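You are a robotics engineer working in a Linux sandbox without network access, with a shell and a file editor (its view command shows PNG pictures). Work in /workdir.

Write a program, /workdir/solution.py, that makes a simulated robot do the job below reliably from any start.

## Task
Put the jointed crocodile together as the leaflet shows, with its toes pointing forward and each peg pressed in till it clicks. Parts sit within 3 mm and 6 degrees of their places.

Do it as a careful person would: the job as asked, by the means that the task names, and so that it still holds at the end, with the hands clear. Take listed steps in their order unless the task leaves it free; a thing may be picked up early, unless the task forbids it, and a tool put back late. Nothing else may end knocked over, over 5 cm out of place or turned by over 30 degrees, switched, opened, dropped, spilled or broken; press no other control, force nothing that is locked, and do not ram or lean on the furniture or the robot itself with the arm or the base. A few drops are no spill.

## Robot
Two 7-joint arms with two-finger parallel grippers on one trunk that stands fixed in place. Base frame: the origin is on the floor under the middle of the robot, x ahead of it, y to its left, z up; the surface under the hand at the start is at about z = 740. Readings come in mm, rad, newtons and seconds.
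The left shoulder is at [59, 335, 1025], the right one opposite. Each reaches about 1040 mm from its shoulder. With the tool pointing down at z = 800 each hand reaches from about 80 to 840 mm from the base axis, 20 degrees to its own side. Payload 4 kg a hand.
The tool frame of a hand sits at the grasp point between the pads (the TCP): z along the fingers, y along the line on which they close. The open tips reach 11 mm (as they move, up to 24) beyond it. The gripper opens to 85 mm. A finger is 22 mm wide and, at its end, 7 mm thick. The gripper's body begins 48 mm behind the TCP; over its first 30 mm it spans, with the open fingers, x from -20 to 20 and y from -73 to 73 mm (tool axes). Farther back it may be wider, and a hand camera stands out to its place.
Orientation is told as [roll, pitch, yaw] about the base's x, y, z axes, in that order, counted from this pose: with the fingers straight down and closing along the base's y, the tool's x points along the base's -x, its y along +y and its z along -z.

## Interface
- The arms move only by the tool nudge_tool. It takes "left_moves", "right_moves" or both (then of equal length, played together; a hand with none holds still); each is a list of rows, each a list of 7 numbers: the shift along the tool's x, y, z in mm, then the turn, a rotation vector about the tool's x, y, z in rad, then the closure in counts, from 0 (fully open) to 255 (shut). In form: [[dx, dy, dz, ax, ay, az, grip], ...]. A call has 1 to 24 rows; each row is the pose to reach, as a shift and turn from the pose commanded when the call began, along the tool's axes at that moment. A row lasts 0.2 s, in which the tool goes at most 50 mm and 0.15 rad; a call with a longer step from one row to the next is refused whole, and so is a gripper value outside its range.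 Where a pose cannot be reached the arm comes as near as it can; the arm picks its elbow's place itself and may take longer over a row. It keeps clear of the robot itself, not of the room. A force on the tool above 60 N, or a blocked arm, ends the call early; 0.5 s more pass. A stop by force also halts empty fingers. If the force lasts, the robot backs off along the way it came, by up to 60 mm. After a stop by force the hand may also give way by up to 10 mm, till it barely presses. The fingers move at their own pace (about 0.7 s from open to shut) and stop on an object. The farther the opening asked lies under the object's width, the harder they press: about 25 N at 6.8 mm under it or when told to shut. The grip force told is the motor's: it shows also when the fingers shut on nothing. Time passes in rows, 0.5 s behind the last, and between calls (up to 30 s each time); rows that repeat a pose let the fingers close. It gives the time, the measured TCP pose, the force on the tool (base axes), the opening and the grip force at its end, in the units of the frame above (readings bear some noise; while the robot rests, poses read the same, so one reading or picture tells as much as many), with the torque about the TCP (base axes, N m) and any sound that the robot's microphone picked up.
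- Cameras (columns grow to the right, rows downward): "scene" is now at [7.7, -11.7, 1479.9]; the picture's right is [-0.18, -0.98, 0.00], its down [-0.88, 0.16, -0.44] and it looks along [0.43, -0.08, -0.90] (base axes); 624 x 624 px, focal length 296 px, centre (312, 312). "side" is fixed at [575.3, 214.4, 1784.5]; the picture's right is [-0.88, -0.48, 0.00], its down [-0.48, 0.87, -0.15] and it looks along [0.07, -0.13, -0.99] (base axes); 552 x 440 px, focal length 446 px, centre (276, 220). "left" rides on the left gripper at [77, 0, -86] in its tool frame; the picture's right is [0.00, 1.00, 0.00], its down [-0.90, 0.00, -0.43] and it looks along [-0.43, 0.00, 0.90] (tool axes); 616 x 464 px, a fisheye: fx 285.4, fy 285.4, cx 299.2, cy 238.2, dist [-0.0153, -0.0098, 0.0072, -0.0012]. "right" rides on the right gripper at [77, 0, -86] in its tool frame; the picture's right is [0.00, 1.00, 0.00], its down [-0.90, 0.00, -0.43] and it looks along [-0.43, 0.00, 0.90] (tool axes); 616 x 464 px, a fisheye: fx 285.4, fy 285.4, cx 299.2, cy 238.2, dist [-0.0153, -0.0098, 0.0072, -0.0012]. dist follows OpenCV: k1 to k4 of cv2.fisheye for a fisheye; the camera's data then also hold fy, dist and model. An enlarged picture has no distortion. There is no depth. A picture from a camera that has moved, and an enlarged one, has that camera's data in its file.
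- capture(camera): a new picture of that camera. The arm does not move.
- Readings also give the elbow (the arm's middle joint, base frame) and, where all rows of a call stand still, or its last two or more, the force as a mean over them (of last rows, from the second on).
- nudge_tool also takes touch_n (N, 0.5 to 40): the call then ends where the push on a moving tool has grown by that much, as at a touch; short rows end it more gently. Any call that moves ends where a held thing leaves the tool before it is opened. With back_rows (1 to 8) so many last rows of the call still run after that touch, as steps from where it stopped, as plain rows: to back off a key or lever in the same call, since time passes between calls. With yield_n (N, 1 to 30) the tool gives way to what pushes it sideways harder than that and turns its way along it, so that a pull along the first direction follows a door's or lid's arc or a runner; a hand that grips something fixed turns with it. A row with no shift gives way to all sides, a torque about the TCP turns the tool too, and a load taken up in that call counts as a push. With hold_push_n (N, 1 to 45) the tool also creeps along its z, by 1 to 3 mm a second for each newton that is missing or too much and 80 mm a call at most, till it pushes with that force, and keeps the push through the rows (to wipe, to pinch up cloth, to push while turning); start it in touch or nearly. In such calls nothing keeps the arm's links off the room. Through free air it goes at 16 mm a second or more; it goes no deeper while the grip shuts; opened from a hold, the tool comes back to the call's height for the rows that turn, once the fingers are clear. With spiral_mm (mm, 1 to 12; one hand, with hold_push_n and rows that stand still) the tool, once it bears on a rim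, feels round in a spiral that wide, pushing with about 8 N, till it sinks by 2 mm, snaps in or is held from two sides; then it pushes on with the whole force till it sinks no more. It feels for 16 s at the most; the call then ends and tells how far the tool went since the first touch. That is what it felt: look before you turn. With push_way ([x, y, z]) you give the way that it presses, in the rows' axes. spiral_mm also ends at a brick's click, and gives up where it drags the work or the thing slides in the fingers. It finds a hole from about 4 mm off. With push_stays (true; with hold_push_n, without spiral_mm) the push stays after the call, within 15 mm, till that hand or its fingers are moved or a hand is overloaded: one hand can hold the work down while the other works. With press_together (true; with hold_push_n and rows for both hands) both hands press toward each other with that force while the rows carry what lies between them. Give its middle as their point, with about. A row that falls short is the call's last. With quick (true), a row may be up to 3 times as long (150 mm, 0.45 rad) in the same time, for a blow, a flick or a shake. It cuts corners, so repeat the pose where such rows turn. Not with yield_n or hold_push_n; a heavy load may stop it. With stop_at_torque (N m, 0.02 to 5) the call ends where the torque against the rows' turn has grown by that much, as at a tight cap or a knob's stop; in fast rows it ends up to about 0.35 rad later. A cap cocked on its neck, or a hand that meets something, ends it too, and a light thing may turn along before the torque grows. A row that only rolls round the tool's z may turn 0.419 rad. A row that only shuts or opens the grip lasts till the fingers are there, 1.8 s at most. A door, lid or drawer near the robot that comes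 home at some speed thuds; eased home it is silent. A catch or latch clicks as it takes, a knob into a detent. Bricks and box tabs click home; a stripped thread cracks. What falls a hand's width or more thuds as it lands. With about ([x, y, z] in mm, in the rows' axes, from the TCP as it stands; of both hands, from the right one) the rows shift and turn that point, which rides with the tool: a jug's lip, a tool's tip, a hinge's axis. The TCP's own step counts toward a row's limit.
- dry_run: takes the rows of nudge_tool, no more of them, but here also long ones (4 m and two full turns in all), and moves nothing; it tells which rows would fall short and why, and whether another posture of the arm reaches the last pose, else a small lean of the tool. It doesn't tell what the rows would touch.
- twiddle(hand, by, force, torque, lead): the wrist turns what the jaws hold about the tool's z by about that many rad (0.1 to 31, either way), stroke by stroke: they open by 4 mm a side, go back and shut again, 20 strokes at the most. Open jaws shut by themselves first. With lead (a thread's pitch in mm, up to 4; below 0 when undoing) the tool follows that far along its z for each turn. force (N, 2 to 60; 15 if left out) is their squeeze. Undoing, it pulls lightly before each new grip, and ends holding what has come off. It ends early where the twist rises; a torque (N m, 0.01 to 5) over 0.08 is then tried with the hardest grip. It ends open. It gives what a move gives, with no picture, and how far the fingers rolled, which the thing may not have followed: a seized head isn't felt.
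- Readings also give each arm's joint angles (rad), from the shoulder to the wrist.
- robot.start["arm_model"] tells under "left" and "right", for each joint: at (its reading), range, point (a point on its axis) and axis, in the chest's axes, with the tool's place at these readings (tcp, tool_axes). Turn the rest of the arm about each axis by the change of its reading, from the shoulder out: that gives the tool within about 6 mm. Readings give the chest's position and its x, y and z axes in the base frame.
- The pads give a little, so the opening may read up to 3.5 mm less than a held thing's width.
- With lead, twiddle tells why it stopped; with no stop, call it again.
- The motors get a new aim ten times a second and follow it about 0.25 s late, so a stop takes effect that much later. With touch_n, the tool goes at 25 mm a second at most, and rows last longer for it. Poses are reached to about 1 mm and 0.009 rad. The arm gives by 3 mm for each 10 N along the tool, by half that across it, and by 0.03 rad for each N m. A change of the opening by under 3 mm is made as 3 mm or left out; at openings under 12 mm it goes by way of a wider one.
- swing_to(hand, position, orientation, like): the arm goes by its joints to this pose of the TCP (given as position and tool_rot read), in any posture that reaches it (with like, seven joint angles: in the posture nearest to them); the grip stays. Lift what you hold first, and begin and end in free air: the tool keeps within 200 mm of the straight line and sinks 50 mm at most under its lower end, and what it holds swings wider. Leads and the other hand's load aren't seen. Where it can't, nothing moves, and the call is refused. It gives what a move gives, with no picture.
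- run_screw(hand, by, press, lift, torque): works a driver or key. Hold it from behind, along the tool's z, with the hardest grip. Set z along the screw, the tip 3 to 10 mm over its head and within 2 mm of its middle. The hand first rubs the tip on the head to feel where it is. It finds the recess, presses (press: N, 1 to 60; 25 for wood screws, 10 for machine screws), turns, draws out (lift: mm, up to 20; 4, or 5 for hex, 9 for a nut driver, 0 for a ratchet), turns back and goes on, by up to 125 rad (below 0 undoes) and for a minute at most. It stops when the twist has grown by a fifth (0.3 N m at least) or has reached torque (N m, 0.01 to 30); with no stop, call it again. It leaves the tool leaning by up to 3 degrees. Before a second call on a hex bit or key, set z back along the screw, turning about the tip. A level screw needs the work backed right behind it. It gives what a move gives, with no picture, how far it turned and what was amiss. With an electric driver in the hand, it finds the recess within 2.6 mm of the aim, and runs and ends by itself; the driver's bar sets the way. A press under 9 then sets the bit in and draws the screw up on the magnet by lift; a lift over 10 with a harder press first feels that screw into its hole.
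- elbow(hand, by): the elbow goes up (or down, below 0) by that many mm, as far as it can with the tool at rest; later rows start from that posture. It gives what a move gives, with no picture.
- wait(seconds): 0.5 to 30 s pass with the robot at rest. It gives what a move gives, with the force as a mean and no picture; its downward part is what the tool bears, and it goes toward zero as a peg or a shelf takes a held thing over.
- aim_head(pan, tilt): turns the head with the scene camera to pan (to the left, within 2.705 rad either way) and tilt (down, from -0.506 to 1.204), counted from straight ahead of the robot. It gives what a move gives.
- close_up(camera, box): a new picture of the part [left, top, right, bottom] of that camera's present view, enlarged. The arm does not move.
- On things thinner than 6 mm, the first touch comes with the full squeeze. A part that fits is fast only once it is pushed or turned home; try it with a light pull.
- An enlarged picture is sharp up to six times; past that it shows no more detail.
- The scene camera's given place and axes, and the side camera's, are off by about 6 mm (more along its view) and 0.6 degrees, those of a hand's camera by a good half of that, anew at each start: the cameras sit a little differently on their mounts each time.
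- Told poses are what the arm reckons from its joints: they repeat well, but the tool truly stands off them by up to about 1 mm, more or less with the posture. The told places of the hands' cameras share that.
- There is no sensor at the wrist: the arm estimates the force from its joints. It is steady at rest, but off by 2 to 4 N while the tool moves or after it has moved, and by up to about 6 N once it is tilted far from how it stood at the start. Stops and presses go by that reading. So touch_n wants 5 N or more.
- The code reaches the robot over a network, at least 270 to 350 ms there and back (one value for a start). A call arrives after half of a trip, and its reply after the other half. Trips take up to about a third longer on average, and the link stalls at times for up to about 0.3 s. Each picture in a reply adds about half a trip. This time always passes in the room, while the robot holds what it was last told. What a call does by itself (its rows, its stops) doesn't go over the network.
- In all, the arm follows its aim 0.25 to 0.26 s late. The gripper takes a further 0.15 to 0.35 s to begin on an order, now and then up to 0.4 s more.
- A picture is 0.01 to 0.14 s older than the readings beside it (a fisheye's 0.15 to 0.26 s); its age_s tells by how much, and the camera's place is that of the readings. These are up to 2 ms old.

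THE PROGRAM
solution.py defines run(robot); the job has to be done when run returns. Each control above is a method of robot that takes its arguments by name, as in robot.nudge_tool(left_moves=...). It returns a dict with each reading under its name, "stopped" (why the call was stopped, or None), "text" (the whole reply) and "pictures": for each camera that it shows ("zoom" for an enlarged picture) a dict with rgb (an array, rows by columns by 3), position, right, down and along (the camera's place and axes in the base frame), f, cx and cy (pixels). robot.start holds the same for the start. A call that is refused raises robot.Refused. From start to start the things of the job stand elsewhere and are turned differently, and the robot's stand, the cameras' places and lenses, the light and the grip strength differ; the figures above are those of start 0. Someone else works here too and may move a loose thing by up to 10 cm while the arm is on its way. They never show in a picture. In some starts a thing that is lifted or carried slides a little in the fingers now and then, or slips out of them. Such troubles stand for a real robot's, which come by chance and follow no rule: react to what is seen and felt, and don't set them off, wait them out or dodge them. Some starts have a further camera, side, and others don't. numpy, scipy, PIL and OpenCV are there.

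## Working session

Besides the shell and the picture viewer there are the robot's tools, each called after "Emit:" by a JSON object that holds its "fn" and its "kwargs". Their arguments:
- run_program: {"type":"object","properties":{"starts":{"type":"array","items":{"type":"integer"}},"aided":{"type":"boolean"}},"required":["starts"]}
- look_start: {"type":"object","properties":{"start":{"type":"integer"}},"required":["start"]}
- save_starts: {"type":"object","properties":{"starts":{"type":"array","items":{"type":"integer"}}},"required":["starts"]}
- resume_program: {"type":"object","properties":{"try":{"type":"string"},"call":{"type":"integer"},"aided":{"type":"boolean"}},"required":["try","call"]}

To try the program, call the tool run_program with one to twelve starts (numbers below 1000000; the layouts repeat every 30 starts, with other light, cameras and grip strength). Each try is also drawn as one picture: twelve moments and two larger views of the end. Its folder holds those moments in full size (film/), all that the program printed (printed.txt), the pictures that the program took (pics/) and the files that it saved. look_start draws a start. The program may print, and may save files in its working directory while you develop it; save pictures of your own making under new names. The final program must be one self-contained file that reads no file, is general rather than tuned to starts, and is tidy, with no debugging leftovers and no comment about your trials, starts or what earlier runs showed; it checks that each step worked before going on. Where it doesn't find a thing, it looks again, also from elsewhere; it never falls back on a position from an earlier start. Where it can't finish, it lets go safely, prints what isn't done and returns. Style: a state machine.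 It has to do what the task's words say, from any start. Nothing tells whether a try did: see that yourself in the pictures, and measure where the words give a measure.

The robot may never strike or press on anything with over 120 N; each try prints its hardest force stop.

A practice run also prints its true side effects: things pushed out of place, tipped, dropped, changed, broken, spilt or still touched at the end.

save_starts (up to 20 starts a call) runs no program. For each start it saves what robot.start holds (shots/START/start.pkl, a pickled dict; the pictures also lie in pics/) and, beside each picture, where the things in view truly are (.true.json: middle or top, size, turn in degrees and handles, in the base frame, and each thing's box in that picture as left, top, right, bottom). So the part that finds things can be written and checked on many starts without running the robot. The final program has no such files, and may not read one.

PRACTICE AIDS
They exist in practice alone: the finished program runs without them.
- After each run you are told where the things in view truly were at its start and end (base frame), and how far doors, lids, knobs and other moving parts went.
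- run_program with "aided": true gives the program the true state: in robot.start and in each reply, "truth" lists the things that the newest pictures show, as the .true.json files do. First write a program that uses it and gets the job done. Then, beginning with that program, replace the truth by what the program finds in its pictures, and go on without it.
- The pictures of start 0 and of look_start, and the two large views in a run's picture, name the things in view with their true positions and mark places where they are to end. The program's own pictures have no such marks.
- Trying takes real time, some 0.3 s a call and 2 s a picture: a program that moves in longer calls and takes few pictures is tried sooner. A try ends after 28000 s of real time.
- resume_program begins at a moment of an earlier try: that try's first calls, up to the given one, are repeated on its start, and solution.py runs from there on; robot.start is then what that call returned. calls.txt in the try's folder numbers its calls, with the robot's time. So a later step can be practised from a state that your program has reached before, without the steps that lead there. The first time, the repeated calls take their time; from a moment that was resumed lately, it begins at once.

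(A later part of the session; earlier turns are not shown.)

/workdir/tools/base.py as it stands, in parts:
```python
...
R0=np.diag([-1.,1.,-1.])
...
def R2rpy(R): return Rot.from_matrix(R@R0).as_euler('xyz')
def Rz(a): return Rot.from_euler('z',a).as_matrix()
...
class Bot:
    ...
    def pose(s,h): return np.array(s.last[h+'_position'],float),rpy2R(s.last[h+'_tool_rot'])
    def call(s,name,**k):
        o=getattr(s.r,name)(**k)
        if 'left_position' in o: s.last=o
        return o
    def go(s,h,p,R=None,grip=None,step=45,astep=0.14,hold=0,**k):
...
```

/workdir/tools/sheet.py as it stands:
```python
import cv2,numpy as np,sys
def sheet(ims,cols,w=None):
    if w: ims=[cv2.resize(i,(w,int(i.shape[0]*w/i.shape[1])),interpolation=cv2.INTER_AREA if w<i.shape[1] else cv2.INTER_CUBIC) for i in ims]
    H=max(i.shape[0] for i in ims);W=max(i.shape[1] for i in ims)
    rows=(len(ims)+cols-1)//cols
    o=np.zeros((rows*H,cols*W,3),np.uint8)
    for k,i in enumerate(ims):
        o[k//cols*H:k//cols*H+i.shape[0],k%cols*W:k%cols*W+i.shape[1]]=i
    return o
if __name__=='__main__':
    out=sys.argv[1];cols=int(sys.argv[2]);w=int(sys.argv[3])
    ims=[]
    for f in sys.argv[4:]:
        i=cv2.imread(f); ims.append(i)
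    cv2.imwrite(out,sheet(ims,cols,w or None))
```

```bash
cd /workdir && cat src/30_fit.py && cat tools/base.py && cat tools/t1.py && cat tools/exp1.py
```

```text
# ---------------------------------------------------------------------------
# Measuring a known thing: its outline is laid on the edges in a picture
# ---------------------------------------------------------------------------


class View:
    """An enlarged (pinhole) picture and the pose of its camera."""

    def __init__(self, picture, frame, blockers=()):
        self.image = picture["rgb"].astype(np.float32)
        self.frame = frame
        self.eye = frame[:3, 3]
        self.focal = picture["f"]
        self.centre = np.array([picture["cx"], picture["cy"]]) - 0.5
        self.size = np.array(self.image.shape[1::-1])
        self.blockers = list(blockers)

    def project(self, points):
        local = (points - self.eye) @ self.frame[:3, :3]
        return self.centre + self.focal * local[..., :2] / np.maximum(local[..., 2:], 1)

    def rays(self, pixels):
        local = (pixels - self.centre) / self.focal
        return unit(np.concatenate([local, np.ones_like(local[..., :1])], -1)) @ self.frame[:3, :3].T

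    def holds(self, pixels, margin=0):
        return ((pixels >= margin) & (pixels <= self.size - 1 - margin)).all(-1)

    def sample(self, pixels):
        return cv2.remap(self.image, pixels.astype(np.float32), None, cv2.INTER_LINEAR,
                         borderMode=cv2.BORDER_REPLICATE)

    def scale(self, point):
        """Pixels per mm at a point."""
        return self.focal / max((point - self.eye) @ self.frame[:3, 2], 1)

    def mask(self, things):
        result = np.zeros(self.image.shape[:2], np.uint8)
        for thing in things:
            fill(result, [self.project(apply(thing.frame, solid)) for solid in thing.shape.solids])
        return result > 0


def fill(image, clouds):
    """Paints the convex hull of each cloud of pixels."""
    for cloud in clouds:
        hull = cv2.convexHull(np.clip(cloud * 16, -1e6, 1e6).round().astype(np.int32))
        cv2.fillConvexPoly(image, hull, 1, shift=4)


def rim(view, thing, solid, spacing):
    """Points along a solid's silhouette, with their outward normals in the picture."""
    pixels = view.project(apply(thing.frame, solid))
    first = cv2.convexHull(pixels.astype(np.float32), returnPoints=False)[:, 0]
    second = np.roll(first, -1)
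    steps = pixels[second] - pixels[first]
    ends = np.cumsum(length(steps))
    marks = np.arange(spacing / 2, ends[-1], spacing)
    edge = np.searchsorted(ends, marks)
    share = ((ends[edge] - marks) / length(steps)[edge])[:, None]
    points = solid[first[edge]] * share + solid[second[edge]] * (1 - share)
    return points, unit(steps[edge])[:, ::-1] * [1, -1]


def nearest(view, things, pixels):
    """For each pixel, the depth and index of the first of these things on its ray."""
    rays = view.rays(pixels)
    depths = np.array([thing.depth(view.eye, rays) for thing in things] + [np.full(len(rays), 1e6)])
    return depths.min(0), depths.argmin(0)


TABLE, HOLE = -1, -2


def outline(view, thing, others):
    """The visible outline: its points on the thing, their normals in the picture,
    and what lies beyond each (an index into others, TABLE or HOLE)."""
    scale = view.scale(thing.middle)
    spacing = max(3.0, scale * min(1.2, thing.shape.radius / 25))
    rims = [rim(view, thing, solid, spacing) for solid in thing.shape.solids]
    points, normals = (np.vstack(column) for column in zip(*rims))
    pixels = view.project(apply(thing.frame, points))
    keep = view.holds(pixels, 4)
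    for gap in (0.1, 1.0):
        keep[keep] = np.isinf(thing.depth(view.eye, view.rays(pixels[keep] + normals[keep] * gap * scale)))
    points, normals, pixels = points[keep], normals[keep], pixels[keep]
    distance = length(apply(thing.frame, points) - view.eye)
    inner, _ = nearest(view, others, pixels - normals * scale)
    outer, beyond = nearest(view, others, pixels + normals * scale)
    _, hider = nearest(view, view.blockers, pixels + normals * scale)
    alike = np.array([other.shape.wood == thing.shape.wood for other in others] + [False])
    keep = (inner > distance - 1) & (outer > distance - 1) & ~alike[beyond] & (hider == len(view.blockers))
    found = [(points[keep], normals[keep], np.where(beyond == len(others), TABLE, beyond)[keep])]
    for x, y, z, radius in thing.shape.holes:
        ring = circle(x, y, z, radius, 20)
        spots = apply(thing.frame, ring)
        pixels = view.project(spots)
        along = unit(np.roll(pixels, -1, 0) - np.roll(pixels, 1, 0))
        inward = along[:, ::-1] * [1, -1]
        inward *= np.sign(((pixels.mean(0) - pixels) * inward).sum(1))[:, None]
        front, _ = nearest(view, [thing] + others + view.blockers, pixels)
        keep = view.holds(pixels, 4) & (front > length(spots - view.eye) - 3)
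        found.append((ring[keep], inward[keep], np.full(keep.sum(), HOLE)))
    return tuple(np.concatenate(column) for column in zip(*found))


def median_colour(pixels):
    pixels = pixels.reshape(-1, 3)
    return np.median(pixels, 0) if len(pixels) else np.zeros(3)


def contrast(inside, outside):
    """Colour weights that tell two colours apart whatever their shading; the step comes to 1."""
    spread = 64 * np.eye(3) + 0.03 * (np.outer(inside, inside) + np.outer(outside, outside))
    weights = np.linalg.solve(spread, inside - outside)
    return weights / max(weights @ (inside - outside), 0.3)


class Edges:
    """Where a thing's outline is seen: for each of its points, a plane through the camera."""

    def __init__(self, view, thing, others, reach):
        points, normals, beyond = outline(view, thing, others)
        self.view = view
        self.expected = len(points)
        self.points, self.planes = points, np.zeros((0, 3))
        if not len(points):
            return
        scale = view.scale(thing.middle)
        pixels = view.project(apply(thing.frame, points))
        span = int(np.ceil(reach * scale)) + 1
        offsets = np.arange(-span - 4, span + 5)
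        along = normals[:, ::-1] * [1, -1]
        lines = pixels[:, None] + normals[:, None] * offsets[:, None]
        profiles = np.mean([view.sample(lines + along[:, None] * side) for side in (-2, -1, 0, 1, 2)], 0)
        inside = median_colour(view.image[view.mask([thing]) & ~view.mask(view.blockers)])
        signal = np.zeros(profiles.shape[:2], np.float32)
        for kind in np.unique(beyond):
            rows = beyond == kind
            if kind == HOLE:
                weights = inside / (0.7 * inside @ inside + 1)
            else:
                weights = contrast(inside, median_colour(profiles[rows, -3:]))
            signal[rows] = profiles[rows] @ weights
        drop = cv2.filter2D(signal, -1, np.array([[0.1, 0.3, 0.35, 0, -0.35, -0.3, -0.1]], np.float32))
        drop, offsets = drop[:, 3:-3], offsets[3:-3]
        peak = (drop[:, 1:-1] >= drop[:, :-2]) & (drop[:, 1:-1] > drop[:, 2:])
        merit = peak * drop[:, 1:-1] / (1 + 0.7 * (offsets[1:-1] / span) ** 2)
        rows, best = np.arange(len(drop)), merit.argmax(1) + 1
        before, top, after = (drop[rows, best + step] for step in (-1, 0, 1))
        shift = offsets[best] + 0.5 * (before - after) / np.minimum(before - 2 * top + after, -1e-6)
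        seen = merit.max(1) > 0.1
        spots = (pixels + normals * shift[:, None])[seen]
        self.points = points[seen]
        planes = unit(np.cross(view.rays(spots + along[seen]), view.rays(spots)))
        self.planes = planes @ view.frame[:3, :3]

    def misses(self, frame, camera=None):
        """How far (mm) each point lies off its plane, with the thing at this pose."""
        camera = self.view.frame if camera is None else camera
        return (apply(inverse(camera) @ frame, self.points) * self.planes).sum(1)


import numpy as np, cv2, pickle, time
from scipy.spatial.transform import Rotation as Rot
R0=np.diag([-1.,1.,-1.])
def rpy2R(r): return Rot.from_euler('xyz',r).as_matrix()@R0
def R2rpy(R): return Rot.from_matrix(R@R0).as_euler('xyz')
def Rz(a): return Rot.from_euler('z',a).as_matrix()
def project(p,X):
    X=np.atleast_2d(X)-p['position']
    c=np.stack([X@p['right'],X@p['down'],X@p['along']],-1)
    if p.get('model')=='fisheye':
        r=np.hypot(c[:,0],c[:,1]); th=np.arctan2(r,c[:,2]); k=p['dist']
        td=th*(1+k[0]*th**2+k[1]*th**4+k[2]*th**6+k[3]*th**8)
        s=td/np.maximum(r,1e-9)
        return np.stack([p['cx']+p['f']*c[:,0]*s,p['cy']+p.get('fy',p['f'])*c[:,1]*s],-1)
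    return np.stack([p['cx']+p['f']*c[:,0]/c[:,2],p['cy']+p.get('fy',p['f'])*c[:,1]/c[:,2]],-1)
class Bot:
    def __init__(s,robot):
        s.r=robot; s.last=robot.start; s.grip={'left':0,'right':0}; s.truth=robot.start.get('truth')
        s.cmd={h:s.pose(h) for h in('left','right')}
    def pose(s,h): return np.array(s.last[h+'_position'],float),rpy2R(s.last[h+'_tool_rot'])
    def call(s,name,**k):
        o=getattr(s.r,name)(**k)
        if 'left_position' in o: s.last=o
        return o
    def go(s,h,p,R=None,grip=None,step=45,astep=0.14,hold=0,**k):
        if np.linalg.norm(s.cmd[h][0]-s.pose(h)[0])>2: s.cmd[h]=s.pose(h)
        while True:
            p0,Ra=s.cmd[h]
            if R is None: R=Ra
            if grip is not None: s.grip[h]=grip
            d=Ra.T@(np.array(p,float)-p0); w=Rot.from_matrix(Ra.T@R).as_rotvec()
            n=max(1,int(np.ceil(max(np.linalg.norm(d)/step,np.linalg.norm(w)/astep))))
            m=min(n,24-hold)
            rows=[[*map(float,d*i/n),*map(float,w*i/n),s.grip[h]] for i in range(1,m+1)]
            rows+=[rows[-1]]*hold
            o=s.call('nudge_tool',**{h+'_moves':rows},**k)
            s.cmd[h]=(p0+Ra@d*m/n,Ra@Rot.from_rotvec(w*m/n).as_matrix())
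            if o['stopped'] or 'out of reach' in o['text']:
                print('SHORT',h,np.round(p),o['stopped'],[l for l in o['text'].split('\n') if 'out of reach' in l])
                s.cmd[h]=s.pose(h); return o
            if m==n: return o
def save(name,o):
    pickle.dump(o,open(name+'.pkl','wb'))
CAMP=np.array([77.,0,-86]); CAMA=np.array([-0.43,0,0.903])
def zoom_on(b,cam,pic,X,half):
    """close-up round the point X"""
    u=project(pic,X)[0]; d=np.linalg.norm(np.array(X)-pic['position'])
    r=max(pic['f']*half/d,20)
    box=[int(u[0]-r),int(u[1]-r),int(u[0]+r),int(u[1]+r)]
    return b.call('close_up',camera=cam,box=box)['pictures']['zoom']
def handcam(b,h):
    p,R=b.pose(h); s=b.r.start['pictures'][h]
    Rs=rpy2R(b.r.start[h+'_tool_rot']); ps=np.array(b.r.start[h+'_position'])
    M=R@Rs.T
    o=dict(s); o.pop('rgb',None); o['position']=p+M@(s['position']-ps)
    for k in('right','down','along'): o[k]=M@s[k]
    return o
import sys,glob,json; sys.path.insert(0,'/workdir/tools')
from sheet import sheet
for f in('10_geometry','20_shapes','30_fit'): exec(open(f'src/{f}.py').read())
import pickle
from base import rpy2R
st=pickle.load(open('shots/25/start.pkl','rb')); p=st['pictures']['right']
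A=lambda p:np.stack([p[k] for k in('right','down','along')],1)
mount=inverse(pose(st['right_position'],rpy2R(st['right_tool_rot'])))@pose(p['position'],A(p)); print(mount.round(3))
mount=mount@pose([4.25,-.28,-4.99],np.array([-.67,-.33,-.23])/200)
ims=[]
for f,gap in zip(sorted(glob.glob('runs/008_start25/pics/*zoom.json')),(85.2,55.2,35.2,18.4,0)):
    q=json.load(open(f)); q['rgb']=cv2.imread(f[:-4]+'png'); v=View(q,mount); g=gripper(np.eye(4),gap)
    im=(255*(q['rgb']/255.)**.6).astype(np.uint8)
    for s in g.shape.solids: cv2.polylines(im,[cv2.convexHull(np.clip(v.project(s),-5000,5000).astype(np.int32))],True,(0,255,255),1)
    ims.append(im)
cv2.imwrite('view/a.png',sheet([ims[0],ims[2],ims[3]],3))
def run(robot):
    b=Bot(robot); out=[]
    b.go('left',[330,420,1000],Rz(1.5)@R0); b.go('left',[330,420,1000],Rz(3.1)@R0)
    b.go('right',[520,80,900],Rz(-1.2)@R0)
    gaps=[]
    for g in (0,30,60,90,120,150,180,200,215,230,255):
        o=b.go('right',[520,80,900],grip=g,hold=5); gaps.append((g,o['right_finger_gap'],o['right_gripper_force']))
        if g in(0,90,150,200,255):
            z=robot.close_up(camera='right',box=[130,125,468,463])['pictures']['zoom']; out.append(('own',g,o['right_finger_gap'],b.pose('right'),z))
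    print(gaps)
    for g in(0,60,120,180,255):
        b.go('right',[520,80,775],grip=g,hold=4); f0=b.last['right_contact_force']
        o=b.go('right',[520,80,745],step=1.5,touch_n=6)
        print('touch',g,o['right_finger_gap'],o['right_position'],f0,o['right_contact_force'],o['stopped'])
        o=robot.wait(seconds=0.5); b.last=o; print('   ',o['right_position'],o['right_contact_force'])
        b.cmd['right']=b.pose('right'); b.go('right',[520,80,780])
    rng=np.random.default_rng(0)
    for k in range(4):
        tgt=np.array([520,80,800.])+rng.uniform(-20,20,3); R=Rz(-1.2+rng.uniform(-.3,.3))@R0
        b.go('right',tgt,R); s=''
        for i in range(4):
            p,Q=b.pose('right'); w=Rot.from_matrix(R@Q.T).as_rotvec(); s+=f'{np.round(p-tgt,1)} {np.round(-w*1000)} | '
            if i==0: b.go('right',*b.cmd['right'],hold=2)
            else: b.go('right',b.cmd['right'][0]+tgt-p,R@Q.T@b.cmd['right'][1])
        print(s)
    # side views of the right hand from the left camera
    b.go('right',[480,0,880],Rz(-1.57)@R0)
    R=Rz(-1.57)@rpy2R([0,-1.0,0]); R=Rz(np.pi*1.5)@rpy2R([0,0,0])
    b.go('left',[480,330,900],Rz(np.pi/2)@R0); b.go('left',[480,200,860],Rz(np.pi/2)@rpy2R([0,1.0,0]))
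    for yaw in(-1.57,-3.14):
      for g in(0,150,255):
        b.go('right',[480,0,880],Rz(yaw)@R0,grip=g,hold=5)
        z=zoom_on(b,'left',handcam(b,'left'),[480,0,940],130); out.append(('side',g,b.last['right_finger_gap'],b.pose('right'),z))
    save('fingers',out)
```

View /workdir/view/a.png

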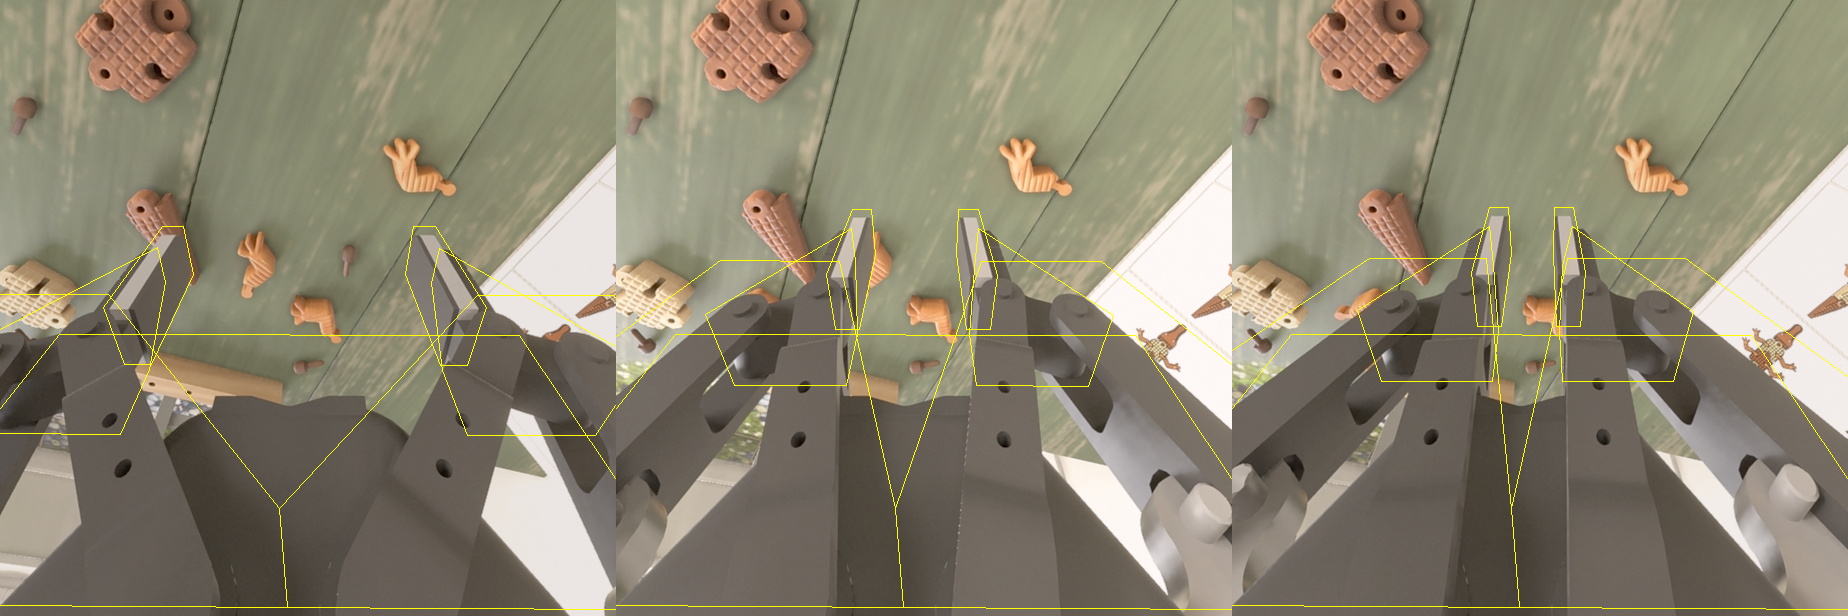

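View /workdir/start0/pics/000_scene.png

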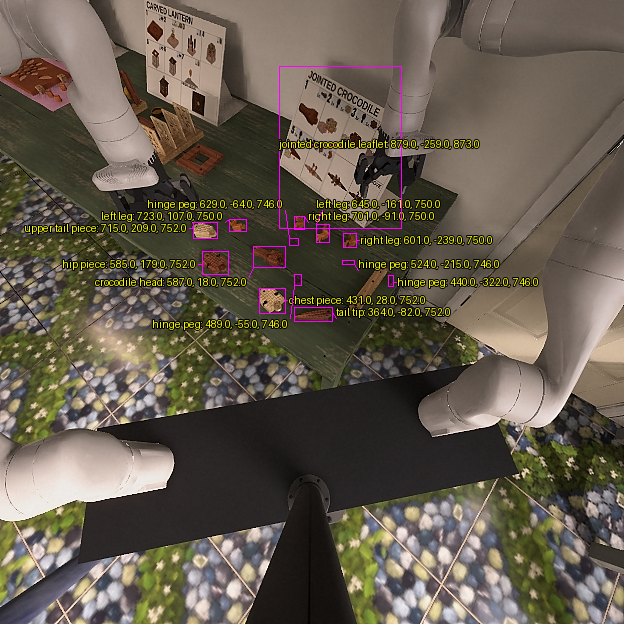

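```bash
cd /workdir && cat runs/008_start25/printed.txt | cut -c1-400; ls runs/008_start25; python3 - <<'E'
import pickle
s=pickle.load(open('shots/0/start.pkl','rb'))
print(s.keys()); print(s['text'][:1500]); 
import json
print(json.dumps(s['arm_model'],default=lambda a:a.tolist())[:2500])
print({k:(v if k!='rgb' else v.shape) for k,v in s['pictures']['left'].items()})
E
cat shots/0/pics/*scene.true.json | head -50
```

```text
[(0, 85.2, 0.0), (30, 75.2, 0.0), (60, 65.2, 0.0), (90, 55.2, 0.0), (120, 45.2, 0.0), (150, 35.2, 0.0), (180, 25.2, 0.1), (200, 18.4, 0.1), (215, 13.2, 0.1), (230, 8.8, 0.0), (255, 0.0, 27.3)]
SHORT right [520  80 745] stopped in row 20 (right hand): the force on the tool changed by as much as was asked; the commanded pose now lies on the row's line, as far along as the tool got []
touch 0 85.2 [520.4, 80.1, 750.8] [0.4, 0.9, -0.4] [0.0, 0.3, 1.2] stopped in row 20 (right hand): the force on the tool changed by as much as was asked; the commanded pose now lies on the row's line, as far along as the tool got
    [520.4, 80.2, 750.9] [0.0, 0.3, 0.8]
SHORT right [520  80 745] stopped in row 15 (right hand): the force on the tool changed by as much as was asked; the commanded pose now lies on the row's line, as far along as the tool got []
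touch 60 65.2 [520.5, 80.0, 757.6] [-0.7, 0.1, 0.0] [0.3, 0.0, 1.4] stopped in row 15 (right hand): the force on the tool changed by as much as was asked; the commanded pose now lies on the row's line, as far along as the tool got
    [520.5, 80.0, 757.7] [0.2, -0.2, 1.0]
SHORT right [520  80 745] stopped in row 13 (right hand): the force on the tool changed by as much as was asked; the commanded pose now lies on the row's line, as far along as the tool got []
touch 120 45.2 [519.4, 79.6, 761.9] [-0.1, 0.2, 0.5] [0.5, 0.3, 1.9] stopped in row 13 (right hand): the force on the tool changed by as much as was asked; the commanded pose now lies on the row's line, as far along as the tool got
    [519.4, 79.7, 761.9] [0.3, 0.2, 1.4]
SHORT right [520  80 745] stopped in row 12 (right hand): the force on the tool changed by as much as was asked; the commanded pose now lies on the row's line, as far along as the tool got []
touch 180 25.2 [520.2, 80.3, 763.8] [0.9, 1.1, 0.0] [1.1, 0.6, 1.3] stopped in row 12 (right hand): the force on the tool changed by as much as was asked; the commanded pose now lies on the row's line, as far along as the tool got
    [520.4, 80.4, 763.9] [1.1, 0.7, 0.5]
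SHORT right [520  80 745] stopped in row 11 (right hand): the force on the tool changed by as much as was asked; the commanded pose now lies on the row's line, as far along as the tool got []
touch 255 0.0 [520.0, 79.5, 764.0] [0.2, 0.3, 0.5] [-1.1, 0.5, 1.3] stopped in row 11 (right hand): the force on the tool changed by as much as was asked; the commanded pose now lies on the row's line, as far along as the tool got
    [520.1, 79.7, 764.0] [-0.9, 0.8, 0.7]
[ 0.3 -0.1  0.2] [ 0. -2.  3.] | [ 0.1 -0.1 -0.1] [ 0. -2.  5.] | [ 0.3  0.  -0.1] [ 1.  7. -4.] | [-0.6 -0.2  0.2] [ 0. -2. -4.] | 
[-0.   0.2 -1. ] [2. 5. 1.] | [ 0.1  0.1 -0.6] [ 2.  3. -3.] | [-0.   0.4  0.4] [ 2. -5.  6.] | [ 0.2 -0.1 -0.4] [-7.  4. -2.] | 
[0.4 0.1 0.9] [-2.  3.  4.] | [ 0.5  0.2 -0.3] [-2.  3.  4.] | [-0.6  0.4 -0.4] [-2.  4. -5.] | [ 0.5 -0.6  1.4] [ 4. -4.  1.] | 
[ 0.  -0.3  0.5] [ 1.  4. -0.] | [-0.6  0.3  0.1] [ 1.  5. -0.] | [ 0.6  0.4 -0.7] [ 1. -4.  1.] | [ 0.5 -1.   0.6] [ 1. -4.  1.] | 
Traceback (most recent call last):
  File "solution.py", line 90, in run
    z=zoom_on(b,'left',handcam(b,'left'),[480,0,940],130); out.append(('side',g,b.last['right_finger_gap'],b.pose('right'),z))
  File "solution.py", line 50, in zoom_on
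    return b.call('close_up',camera=cam,box=box)['pictures']['zoom']
           ~~~~~~^^^^^^^^^^^^^^^^^^^^^^^^^^^^^^^
  File "solution.py", line 22, in call
    o=getattr(s.r,name)(**k)
Refused: -169 is not a number from 0 to 464
calls.txt
film
film.png
pics
printed.txt
solution.py
dict_keys(['stopped', 'text', 't', 'left_position', 'left_tool_rot', 'left_contact_force', 'left_moment', 'left_finger_gap', 'left_gripper_force', 'left_joint angles', 'left_elbow', 'right_position', 'right_tool_rot', 'right_contact_force', 'right_moment', 'right_finger_gap', 'right_gripper_force', 'right_joint angles', 'right_elbow', 'chest position', 'chest axes', 'head pan, tilt', 'pictures', 'arm_model'])
t: 0.0
left_position: [505.6, 200.3, 1014.9]
left_tool_rot: [0.0, -0.002, 0.002]
left_contact_force: [0.0, 0.0, 0.0]
left_moment: [0.0, 0.0, 0.0]
left_finger_gap: 85.2
left_gripper_force: 0.2
left_joint angles: [-0.202, 0.508, -0.778, 1.443, 0.358, 1.337, 2.545]
left_elbow: [254.9, 378.1, 1394.9]
right_position: [544.9, -276.7, 988.0]
right_tool_rot: [0.0, -0.002, 0.002]
right_contact_force: [0.0, 0.0, 0.0]
right_moment: [0.0, 0.0, 0.0]
right_finger_gap: 85.2
right_gripper_force: 0.1
right_joint angles: [-0.476, 0.705, -1.091, 1.412, 0.625, 1.393, 2.524]
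right_elbow: [295.0, -461.1, 1349.0]
chest position: [-0.0, -0.1, 1024.9]
chest axes: [[1.0, 0.0, 0.0], [0.0, 1.0, 0.0], [0.0, 0.0, 1.0]]
head pan, tilt: [-0.182, 1.114]
{"left": {"at": [-0.20316, 0.50737, -0.77911, 1.44269, 0.35832, 1.3364, 2.54521], "range": [[-3.05433, 3.05433], [-2.19911, 2.19911], [-3.05433, 3.05433], [0.03491, 2.53073], [-3.05433, 3.05433], [-2.04204, 2.04204], [-3.05433, 3.05433]], "point": [[60.0, 330.0, -128.4], [58.9, 335.3, 0.0], [157.7, 362.1, 183.9], [254.9, 377.5, 369.9], [419.9, 258.6, 324.0], [505.1, 200.6, 299.5], [505.2, 200.4, 132.0]], "axis": [[0.0, 0.0, -1.0], [-0.2018, 0.9794, 0.0], [0.4758, 0.098, 0.8741], [0.4579, 0.8208, -0.3414], [0.8056, -0.5455, -0.2311], [0.5607, 0.828, -0.0002], [0.0009, -0.0008, -1.0]], "slides": [false, false, false, false, false, false, false], "tcp": [505.3, 200.3, -10.0], "tool_axes": [[-1.0, -0.0012, -0.0009], [-0.0012, 1.0, -0.0008], [0.0009, -0.0008, -1.0]]}, "right": {"at": [-0.477, 0.70546, -1.09013, 1.41145, 0.62483, 1.39242, 2.5241], "range": [[-3.05433, 3.05433], [-2.19911, 2.19911], [-3.05433, 3.05433], [0.03491, 2.53073], [-3.05433, 3.05433], [-2.04204, 2.04204], [-3.05433, 3.05433]], "point": [[60.0, -330.0, -128.4], [57.5, -334.8, 0.0], [175.8, -403.1, 160.2], [294.5, -461.1, 324.0], [459.2, -337.5, 291.1], [544.1, -276.9, 272.6], [544.4, -276.7, 105.1]], "axis": [[0.0, 0.0, 1.0], [0.4591, 0.8884, 0.0], [-0.5761, 0.2977, -0.7613], [-0.3874, 0.7207, 0.575], [-0.8021, -0.5709, 0.1752], [-0.5801, 0.8146, -0.0012], [-0.0025, -0.0003, 1.0]], "slides": [false, false, false, false, false, false, false], "tcp": [544.8, -276.7, -36.9], "tool_axes": [[-1.0, -0.0013, -0.0025], [-0.0013, 1.0, 0.0003], [0.0025, 0.0003, -1.0]]}}
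{'position': array([ 428.4,  200.3, 1100.9]), 'right': array([-8.e-04,  1.e+00, -9.e-04]), 'down': array([0.9024, 0.0011, 0.4308]), 'along': array([ 4.308e-01, -4.000e-04, -9.024e-01]), 'f': 285.4, 'cx': 299.2, 'cy': 238.2, 'fy': 285.4, 'dist': array([-0.0153, -0.0098,  0.0072, -0.0012]), 'model': 'fisheye', 'age_s': 0.234, 'rgb': (464, 616, 3)}
{"time_s": 0.0, "things": [{"name": "crocodile head", "centre": [587.0, 18.0, 752.0], "size": [107.0, 46.0, 24.0], "yaw": -126.0, "tilt": 0, "foot_top_z": [740.0, 764.0], "box": [253, 246, 285, 267]}, {"name": "chest piece", "centre": [431.0, 28.0, 752.0], "size": [77.0, 56.0, 24.0], "yaw": -146.0, "tilt": 0, "foot_top_z": [740.0, 764.0], "box": [259, 288, 285, 313]}, {"name": "hip piece", "centre": [585.0, 179.0, 752.0], "size": [77.0, 56.0, 24.0], "yaw": -136.0, "tilt": 0, "foot_top_z": [740.0, 764.0], "box": [202, 251, 228, 274]}, {"name": "upper tail piece", "centre": [715.0, 209.0, 752.0], "size": [71.0, 48.0, 24.0], "yaw": -113.0, "tilt": 0, "foot_top_z": [740.0, 764.0], "box": [193, 222, 217, 238]}, {"name": "tail tip", "centre": [364.0, -82.0, 752.0], "size": [104.0, 33.0, 24.0], "yaw": 86.0, "tilt": 0, "foot_top_z": [740.0, 764.0], "box": [294, 307, 332, 321]}, {"name": "right leg", "centre": [701.0, -91.0, 750.0], "size": [37.0, 62.0, 20.0], "yaw": -126.0, "tilt": 0, "foot_top_z": [740.0, 761.0], "box": [294, 216, 304, 229]}, {"name": "left leg", "centre": [645.0, -161.0, 750.0], "size": [37.0, 62.0, 20.0], "yaw": -112.0, "tilt": 0, "foot_top_z": [740.0, 761.0], "box": [316, 224, 329, 242]}, {"name": "right leg", "centre": [601.0, -239.0, 750.0], "size": [37.0, 62.0, 20.0], "yaw": -144.0, "tilt": 0, "foot_top_z": [740.0, 761.0], "box": [343, 233, 356, 247]}, {"name": "left leg", "centre": [723.0, 107.0, 750.0], "size":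 [37.0, 62.0, 20.0], "yaw": 150.0, "tilt": 0, "foot_top_z": [740.0, 761.0], "box": [229, 219, 246, 231]}, {"name": "hinge peg", "centre": [489.0, -55.0, 746.0], "size": [13.0, 13.0, 35.0], "yaw": 11.0, "tilt": 90, "foot_top_z": [740.0, 753.0], "box": [294, 274, 301, 285]}, {"name": "hinge peg", "centre": [524.0, -215.0, 746.0], "size": [13.0, 13.0, 35.0], "yaw": -107.0, "tilt": 90, "foot_top_z": [740.0, 753.0], "box": [342, 260, 354, 264]}, {"name": "hinge peg", "centre": [629.0, -64.0, 746.0], "size": [13.0, 13.0, 35.0], "yaw": 117.0, "tilt": 90, "foot_top_z": [740.0, 753.0], "box": [289, 238, 298, 245]}, {"name": "hinge peg", "centre": [440.0, -322.0, 746.0], "size": [13.0, 13.0, 35.0], "yaw": -6.0, "tilt": 90, "foot_top_z": [740.0, 753.0], "box": [388, 275, 393, 286]}, {"name": "jointed crocodile leaflet", "centre": [879.0, -259.0, 873.0], "size": [420.0, 193.0, 265.0], "yaw": -146.0, "tilt": 0, "foot_top_z": [740.0, 1005.0], "box": [279, 66, 401, 228]}]}
```

```bash
cd /workdir && cat > tools/exp2.py <<'E'
def run(robot):
    b=Bot(robot)
    b.go('right',[520,-100,800],Rz(-1.2)@R0)
    def step(rows):
        return b.call('nudge_tool',right_moves=rows)
    def rec(name,v,n):
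        p0,R_0=b.pose('right'); out=[]; c=0
        for s in n:
            step([[*(np.array(v)*s),0]]); c+=s
            p,R=b.pose('right'); out.append([c,*(R_0.T@(p-p0)),*(Rot.from_matrix(R_0.T@R).as_rotvec()*1000),*b.last['right_joint angles']])
        np.savetxt(name+'.txt',out,fmt='%.3f')
    pat=[1]*12+[-1]*24+[1]*12
    rec('roll',[0,0,0,0,0,.002],pat)
    rec('x',[.25,0,0,0,0,0],pat)
    rec('y',[0,.25,0,0,0,0],pat)
    rec('z',[0,0,.25,0,0,0],pat)
    # ways of arriving at one pose
    rng=np.random.default_rng(0)
    def err():
        p,R=b.pose('right'); return np.r_[p-b.cmd['right'][0],Rot.from_matrix(R@b.cmd['right'][1].T).as_rotvec()*1000]
    b.cmd['right']=b.pose('right'); home=b.cmd['right']
    for name in('plain','slow','wait','dither'):
        E=[]
        for k in range(10):
            b.go('right',home[0]+rng.uniform(-20,20,3),Rz(rng.uniform(-.2,.2))@home[1])
            b.go('right',*home,**(dict(step=3,astep=.02) if name=='slow' else {}))
            if name=='wait': b.call('wait',seconds=3)
            if name=='dither':
                v=np.array([1,1,1,.012,.012,.012])*1.5
                step([[*(v*(-.75)**i),0] for i in range(10)]+[[0]*7])
            E.append(err())
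        print(name,np.mean(E,0).round(2),np.std(E,0).round(2))
E
cat tools/base.py tools/exp2.py > solution.py
```

```text
(no output)
```

Emit:
{"fn": "run_program", "kwargs": {"starts": [25]}}

```text
start 25: the program ran to its end; ended at 384 s after 293 calls; force stops 0; side effects: none; picture: runs/009_start25/film.png
truly, at the start (base frame, mm): crocodile head middle [378.0, 279.0, 752.0], turned -72.0 degrees; chest piece middle [334.0, -164.0, 752.0], turned 159.0 degrees; hip piece middle [394.0, 103.0, 752.0], turned 60.0 degrees; upper tail piece middle [518.0, 241.0, 752.0], turned 90.0 degrees; tail tip middle [443.0, -51.0, 752.0], turned -54.0 degrees; right leg middle [521.0, -51.0, 750.0], turned 0.0 degrees; left leg middle [616.0, 89.0, 750.0], turned -93.0 degrees; right leg middle [602.0, -93.0, 750.0], turned 61.0 degrees; left leg middle [431.0, -146.0, 750.0], turned 111.0 degrees; hinge peg middle [621.0, -169.0, 746.0], turned 38.0 degrees; hinge peg middle [316.0, 19.0, 746.0], turned -107.0 degrees; hinge peg middle [602.0, -18.0, 746.0], turned -73.0 degrees; hinge peg middle [322.0, -241.0, 746.0], turned 126.0 degrees; jointed crocodile leaflet middle [849.0, 124.0, 873.0], turned -95.0 degrees; top frame middle [649.0, 565.0, 747.0], turned -87.0 degrees
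truly, at the end (base frame, mm): crocodile head middle [378.0, 279.0, 752.0], turned -72.0 degrees; chest piece middle [334.0, -164.0, 752.0], turned 159.0 degrees; hip piece middle [394.0, 103.0, 752.0], turned 60.0 degrees; upper tail piece middle [518.0, 241.0, 752.0], turned 90.0 degrees; tail tip middle [443.0, -51.0, 752.0], turned -54.0 degrees; right leg middle [521.0, -51.0, 750.0], turned 0.0 degrees; left leg middle [616.0, 89.0, 750.0], turned -93.0 degrees; right leg middle [602.0, -93.0, 750.0], turned 61.0 degrees; left leg middle [431.0, -146.0, 750.0], turned 111.0 degrees; hinge peg middle [621.0, -169.0, 746.0], turned 38.0 degrees; hinge peg middle [316.0, 19.0, 746.0], turned -107.0 degrees; hinge peg middle [602.0, -18.0, 746.0], turned -73.0 degrees; hinge peg middle [322.0, -241.0, 746.0], turned 126.0 degrees; jointed crocodile leaflet middle [849.0, 124.0, 873.0], turned -95.0 degrees; top frame middle [649.0, 565.0, 747.0], turned -87.0 degrees
plain [ 0.01  0.49  0.08 -2.95  0.15  2.3 ] [0.41 0.36 0.27 1.73 1.54 1.55]
slow [ 0.38  0.5  -0.02 -3.86 -1.38  2.2 ] [0.38 0.3  0.4  0.97 1.11 2.27]
wait [ 0.1   0.18  0.18 -3.59 -1.81  3.3 ] [0.2  0.41 0.21 1.06 1.23 1.49]
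dither [-0.14  0.15 -0.15 -3.68  0.08  4.4 ] [0.17 0.24 0.13 1.03 1.95 0.91]
```

```bash
cd /workdir && python3 - <<'E'
import numpy as np
np.set_printoptions(linewidth=220,suppress=True,precision=1)
d=np.loadtxt('runs/009_start25/roll.txt'); print('cmd',d[:,0]*2); print('got',d[:,6])
for n,c in(('x',1),('y',2),('z',3)):
    d=np.loadtxt(f'runs/009_start25/{n}.txt'); print(n,'cmd',d[::2,0]*.25); print('got',d[::2,c]); 
    print('others max',np.abs(d[:,1:7]).max(0))
d=np.loadtxt('runs/009_start25/x.txt'); print(((d[:,7:]-d[0,7:])*1000).round().astype(int).T)
E
```

```text
cmd [  2.   4.   6.   8.  10.  12.  14.  16.  18.  20.  22.  24.  22.  20.  18.  16.  14.  12.  10.   8.   6.   4.   2.   0.  -2.  -4.  -6.  -8. -10. -12. -14. -16. -18. -20. -22. -24. -22. -20. -18. -16. -14. -12. -10.
  -8.  -6.  -4.  -2.   0.]
got [ -2.  -2.  -2.  -2.   7.   7.   7.   7.  16.  16.  16.  16.  16.  16.  16.  16.   7.   7.   7.   7.   7.  -2.  -2.  -2.  -2. -11. -11. -11. -11. -11. -19. -19. -19. -19. -29. -28. -28. -28. -19. -19. -19. -19. -19.
 -11. -11. -11. -11.  -2.]
x cmd [ 0.2  0.8  1.2  1.8  2.2  2.8  2.8  2.2  1.8  1.2  0.8  0.2 -0.2 -0.8 -1.2 -1.8 -2.2 -2.8 -2.8 -2.2 -1.8 -1.2 -0.8 -0.2]
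got [-0.   0.8  0.8  2.1  2.1  2.1  2.1  2.   2.1  0.9  0.9  0.9  0.1  0.1  0.1 -1.4 -1.4 -2.4 -2.3 -1.2 -1.3 -1.3 -1.   0.3]
others max [2.4 1.  0.3 0.  0.  2. ]
y cmd [ 0.2  0.8  1.2  1.8  2.2  2.8  2.8  2.2  1.8  1.2  0.8  0.2 -0.2 -0.8 -1.2 -1.8 -2.2 -2.8 -2.8 -2.2 -1.8 -1.2 -0.8 -0.2]
got [-0.   0.  -0.   0.7  0.9  1.8  1.8  0.8  0.9  0.9  0.1  0.1 -0.7 -1.  -2.  -1.9 -1.9 -3.  -3.  -3.  -2.3 -2.3 -1.1 -1.2]
others max [0.7 3.  0.4 0.  0.  0. ]
z cmd [ 0.2  0.8  1.2  1.8  2.2  2.8  2.8  2.2  1.8  1.2  0.8  0.2 -0.2 -0.8 -1.2 -1.8 -2.2 -2.8 -2.8 -2.2 -1.8 -1.2 -0.8 -0.2]
got [ 0.   0.   1.2  1.2  2.2  2.1  2.1  2.1  1.1  1.2  1.2  0.2  0.2 -1.  -0.9 -0.9 -1.9 -1.9 -1.9 -1.9 -1.9 -1.1 -1.   0.2]
others max [0.5 0.4 2.2 0.  0.  0. ]
[[ 0  1  1  1  1  1  5  5  5  5  5  5  5  5  5  5  5  5  1  1  1  1  1  0  0  0  0  0  0 -4 -4 -4 -4 -4 -6 -6 -6 -6 -2 -4 -4 -4 -4  0 -2 -2  0  0]
 [ 0  1  1  1  1  1  1  0  0  0  0  0  0  0  0  0  0  0  1  1  1  1  1  0  0  0  0  0  0  1  1  1  1  1  0  0  0  0  1  1  1  1  1  1  1  1  1  1]
 [ 0  0  0  0  0  0  0  0  0  0  0  0  0  0  0  0  0  0  0  0  0  0  0  0  0  0  0  0  0 -2  0  0  0  0 -2 -2 -2 -2 -2 -2 -2 -2 -2  0 -2 -2 -2 -2]
 [ 0 -2 -2 -2 -2 -2  0  0  0  0  0  0  0  0  0  0  0  0 -2 -2 -2 -2 -2  0  0  0  0  0  0 -2  0 -2  0 -2  2  2  2  2 -2 -2 -2 -2 -2  0  0  0 -2 -2]
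 [ 0  0  0  0  0  0  0  0  0  0  0  0  0  0  0  0  0  0  0  0  0  0  0  1  1  1  1  1  1  1  1  1  1  1  1  1  1  1  1  1  1  1  1  1  1  1  1  1]
 [ 0  1  1  1  1  1  0  0  0  0  0  0  0  0  0  0  0  0  1  1  1  1  1  0  0  0  0  0  0  1  1  1  1  1  0  0  0  0  1  1  1  1  1  0  0  0  1  1]
 [ 0 -2 -2 -2 -2 -2 -6 -6 -6 -6 -6 -6 -6 -6 -6 -6 -6 -6 -2 -2 -2 -2 -2  0  0  0  0  0  0  1  1  1  1  1  3  3  3  3  1  1  1  1  1  0  0  0 -2 -2]]
```

```bash
cd /workdir && cat > tools/exp2.py <<'E'
def run(robot):
    b=Bot(robot)
    out=[]
    rng=np.random.default_rng(0)
    for h,c,y in(('right',[520,-100,820],-1.2),('left',[500,300,820],1.5),('right',[650,-200,820],-3.0)):
      b.go(h,c,Rz(y/2)@R0)
      for k in range(25):
        p=np.array(c)+rng.uniform(-10,10,3); R=Rot.from_rotvec(np.r_[rng.uniform(-.05,.05,2),0]).as_matrix()@Rz(y+rng.uniform(-.1,.1))@R0
        b.go(h,p,R,hold=1)
        out.append([*p,*R2rpy(R),*b.last[h+'_position'],*b.last[h+'_tool_rot']])
    np.savetxt('grid.txt',out,fmt='%.4f')
    print(robot.start['right_position'],robot.start['left_position'])
E
cat tools/base.py tools/exp2.py > solution.py
```

```text
(no output)
```

Emit:
{"fn": "run_program", "kwargs": {"starts": [25]}}

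```text
start 25: the program ran to its end; ended at 108 s after 78 calls; force stops 0; side effects: none; picture: runs/010_start25/film.png
truly, at the start (base frame, mm): crocodile head middle [378.0, 279.0, 752.0], turned -72.0 degrees; chest piece middle [334.0, -164.0, 752.0], turned 159.0 degrees; hip piece middle [394.0, 103.0, 752.0], turned 60.0 degrees; upper tail piece middle [518.0, 241.0, 752.0], turned 90.0 degrees; tail tip middle [443.0, -51.0, 752.0], turned -54.0 degrees; right leg middle [521.0, -51.0, 750.0], turned 0.0 degrees; left leg middle [616.0, 89.0, 750.0], turned -93.0 degrees; right leg middle [602.0, -93.0, 750.0], turned 61.0 degrees; left leg middle [431.0, -146.0, 750.0], turned 111.0 degrees; hinge peg middle [621.0, -169.0, 746.0], turned 38.0 degrees; hinge peg middle [316.0, 19.0, 746.0], turned -107.0 degrees; hinge peg middle [602.0, -18.0, 746.0], turned -73.0 degrees; hinge peg middle [322.0, -241.0, 746.0], turned 126.0 degrees; jointed crocodile leaflet middle [849.0, 124.0, 873.0], turned -95.0 degrees; top frame middle [649.0, 565.0, 747.0], turned -87.0 degrees
truly, at the end (base frame, mm): crocodile head middle [378.0, 279.0, 752.0], turned -72.0 degrees; chest piece middle [334.0, -164.0, 752.0], turned 159.0 degrees; hip piece middle [394.0, 103.0, 752.0], turned 60.0 degrees; upper tail piece middle [518.0, 241.0, 752.0], turned 90.0 degrees; tail tip middle [443.0, -51.0, 752.0], turned -54.0 degrees; right leg middle [521.0, -51.0, 750.0], turned 0.0 degrees; left leg middle [616.0, 89.0, 750.0], turned -93.0 degrees; right leg middle [602.0, -93.0, 750.0], turned 61.0 degrees; left leg middle [431.0, -146.0, 750.0], turned 111.0 degrees; hinge peg middle [621.0, -169.0, 746.0], turned 38.0 degrees;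 hinge peg middle [316.0, 19.0, 746.0], turned -107.0 degrees; hinge peg middle [602.0, -18.0, 746.0], turned -73.0 degrees; hinge peg middle [322.0, -241.0, 746.0], turned 126.0 degrees; top frame middle [649.0, 565.0, 747.0], turned -87.0 degrees; jointed crocodile leaflet middle [849.0, 124.0, 873.0], turned -95.0 degrees; pierced panel middle [581.0, 710.0, 797.0], turned -90.0 degrees
[523.9, -140.8, 997.3] [485.7, 244.8, 1015.5]
```

```bash
cd /workdir && python3 - <<'E'
import numpy as np
np.set_printoptions(linewidth=220,suppress=True,precision=2)
d=np.loadtxt('runs/010_start25/grid.txt')
from scipy.spatial.transform import Rotation as Rot
for k in range(3):
    e=d[25*k:25*k+25]
    print('pos err mean',(e[:,6:9]-e[:,:3]).mean(0),'sd',(e[:,6:9]-e[:,:3]).std(0))
    z=np.exp(2j*np.pi*e[:,6:9]).mean(0); print('frac coherence',abs(z),np.angle(z)/2/np.pi)
    for name,a in(('rpy',e[:,9:12]),('rotvec',Rot.from_euler('xyz',e[:,9:12]).as_rotvec())):
        qs=np.arange(.006,.012,.00002); c=np.array([abs(np.exp(2j*np.pi*a/q).mean(0)) for q in qs]); print(name,c.max(0),qs[c.argmax(0)]*1000)
    print('rot err sd',(e[:,9:12]-e[:,3:6]).std(0)*1000)
print(np.c_[d[:12,:3],d[:12,6:9],np.degrees(d[:12,3:6]),np.degrees(d[:12,9:12])])
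E
```

```text
pos err mean [-0.03 -0.33  0.01] sd [0.25 0.28 0.36]
frac coherence [0.21 0.09 0.15] [-0.07  0.45  0.01]
rpy [0.34 0.41 0.4 ] [6.12 6.98 7.04]
rotvec [0.32 0.23 0.39] [6.74 7.   6.14]
rot err sd [1.71 2.38 2.14]
pos err mean [-0.04  0.12  0.33] sd [0.21 0.23 0.36]
frac coherence [0.19 0.27 0.1 ] [-0.23 -0.24 -0.11]
rpy [0.27 0.33 0.37] [9.02 9.28 7.1 ]
rotvec [0.29 0.27 0.37] [10.54  6.16  7.12]
rot err sd [2.33 2.12 1.9 ]
pos err mean [-0.2  -0.66 -0.17] sd [0.29 0.37 0.31]
frac coherence [0.17 0.21 0.11] [-0.2   0.35  0.45]
rpy [0.42 0.22 0.43] [7.6  9.06 6.46]
rotvec [0.4  0.52 0.39] [11.58  8.86  9.82]
rot err sd [2.72 2.54 1.64]
[[ 522.74 -104.6   810.82  523.2  -105.    810.6    -2.83   -1.7   -63.98   -2.86   -1.72  -64.11]
 [ 522.13  -95.41  820.87  522.4   -95.7   821.3    -1.08    2.89  -74.48   -1.09    2.69  -74.71]
 [ 527.15 -109.33  824.59  527.5  -109.8   824.8    -2.62   -0.96  -68.26   -2.58   -0.8   -68.53]
 [ 515.99 -101.55  810.57  515.8  -102.1   810.7    -1.74   -1.6   -67.04   -1.95   -1.83  -66.98]
 [ 522.31 -102.33  829.94  522.   -103.2   830.2     0.1     2.95  -67.03    0.34    2.69  -67.04]
 [ 523.77 -102.22  812.7   524.1  -102.8   813.2     0.28    1.25  -70.93    0.17    1.09  -70.7 ]
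 [ 519.72  -92.21  828.68  519.7   -92.4   829.     -0.65   -0.64  -70.79   -0.52   -0.52  -70.76]
 [ 521.89 -103.24  817.83  521.6  -103.6   818.3     2.3     1.46  -67.31    2.41    1.43  -67.21]
 [ 511.68  -93.35  825.74  511.9   -93.5   825.8    -2.49   -0.83  -73.8    -2.41   -1.09  -73.97]
 [ 516.72 -106.99  819.01  516.9  -107.4   819.      1.95    1.2   -73.87    2.01    1.2   -73.91]
 [ 518.09 -106.03  811.82  517.9  -105.9   812.1     1.24   -0.03  -66.78    1.32   -0.11  -66.81]
 [ 513.99  -91.16  817.3   513.7   -91.1   817.6    -1.66   -1.7   -63.83   -1.6    -1.72  -64.  ]]
```

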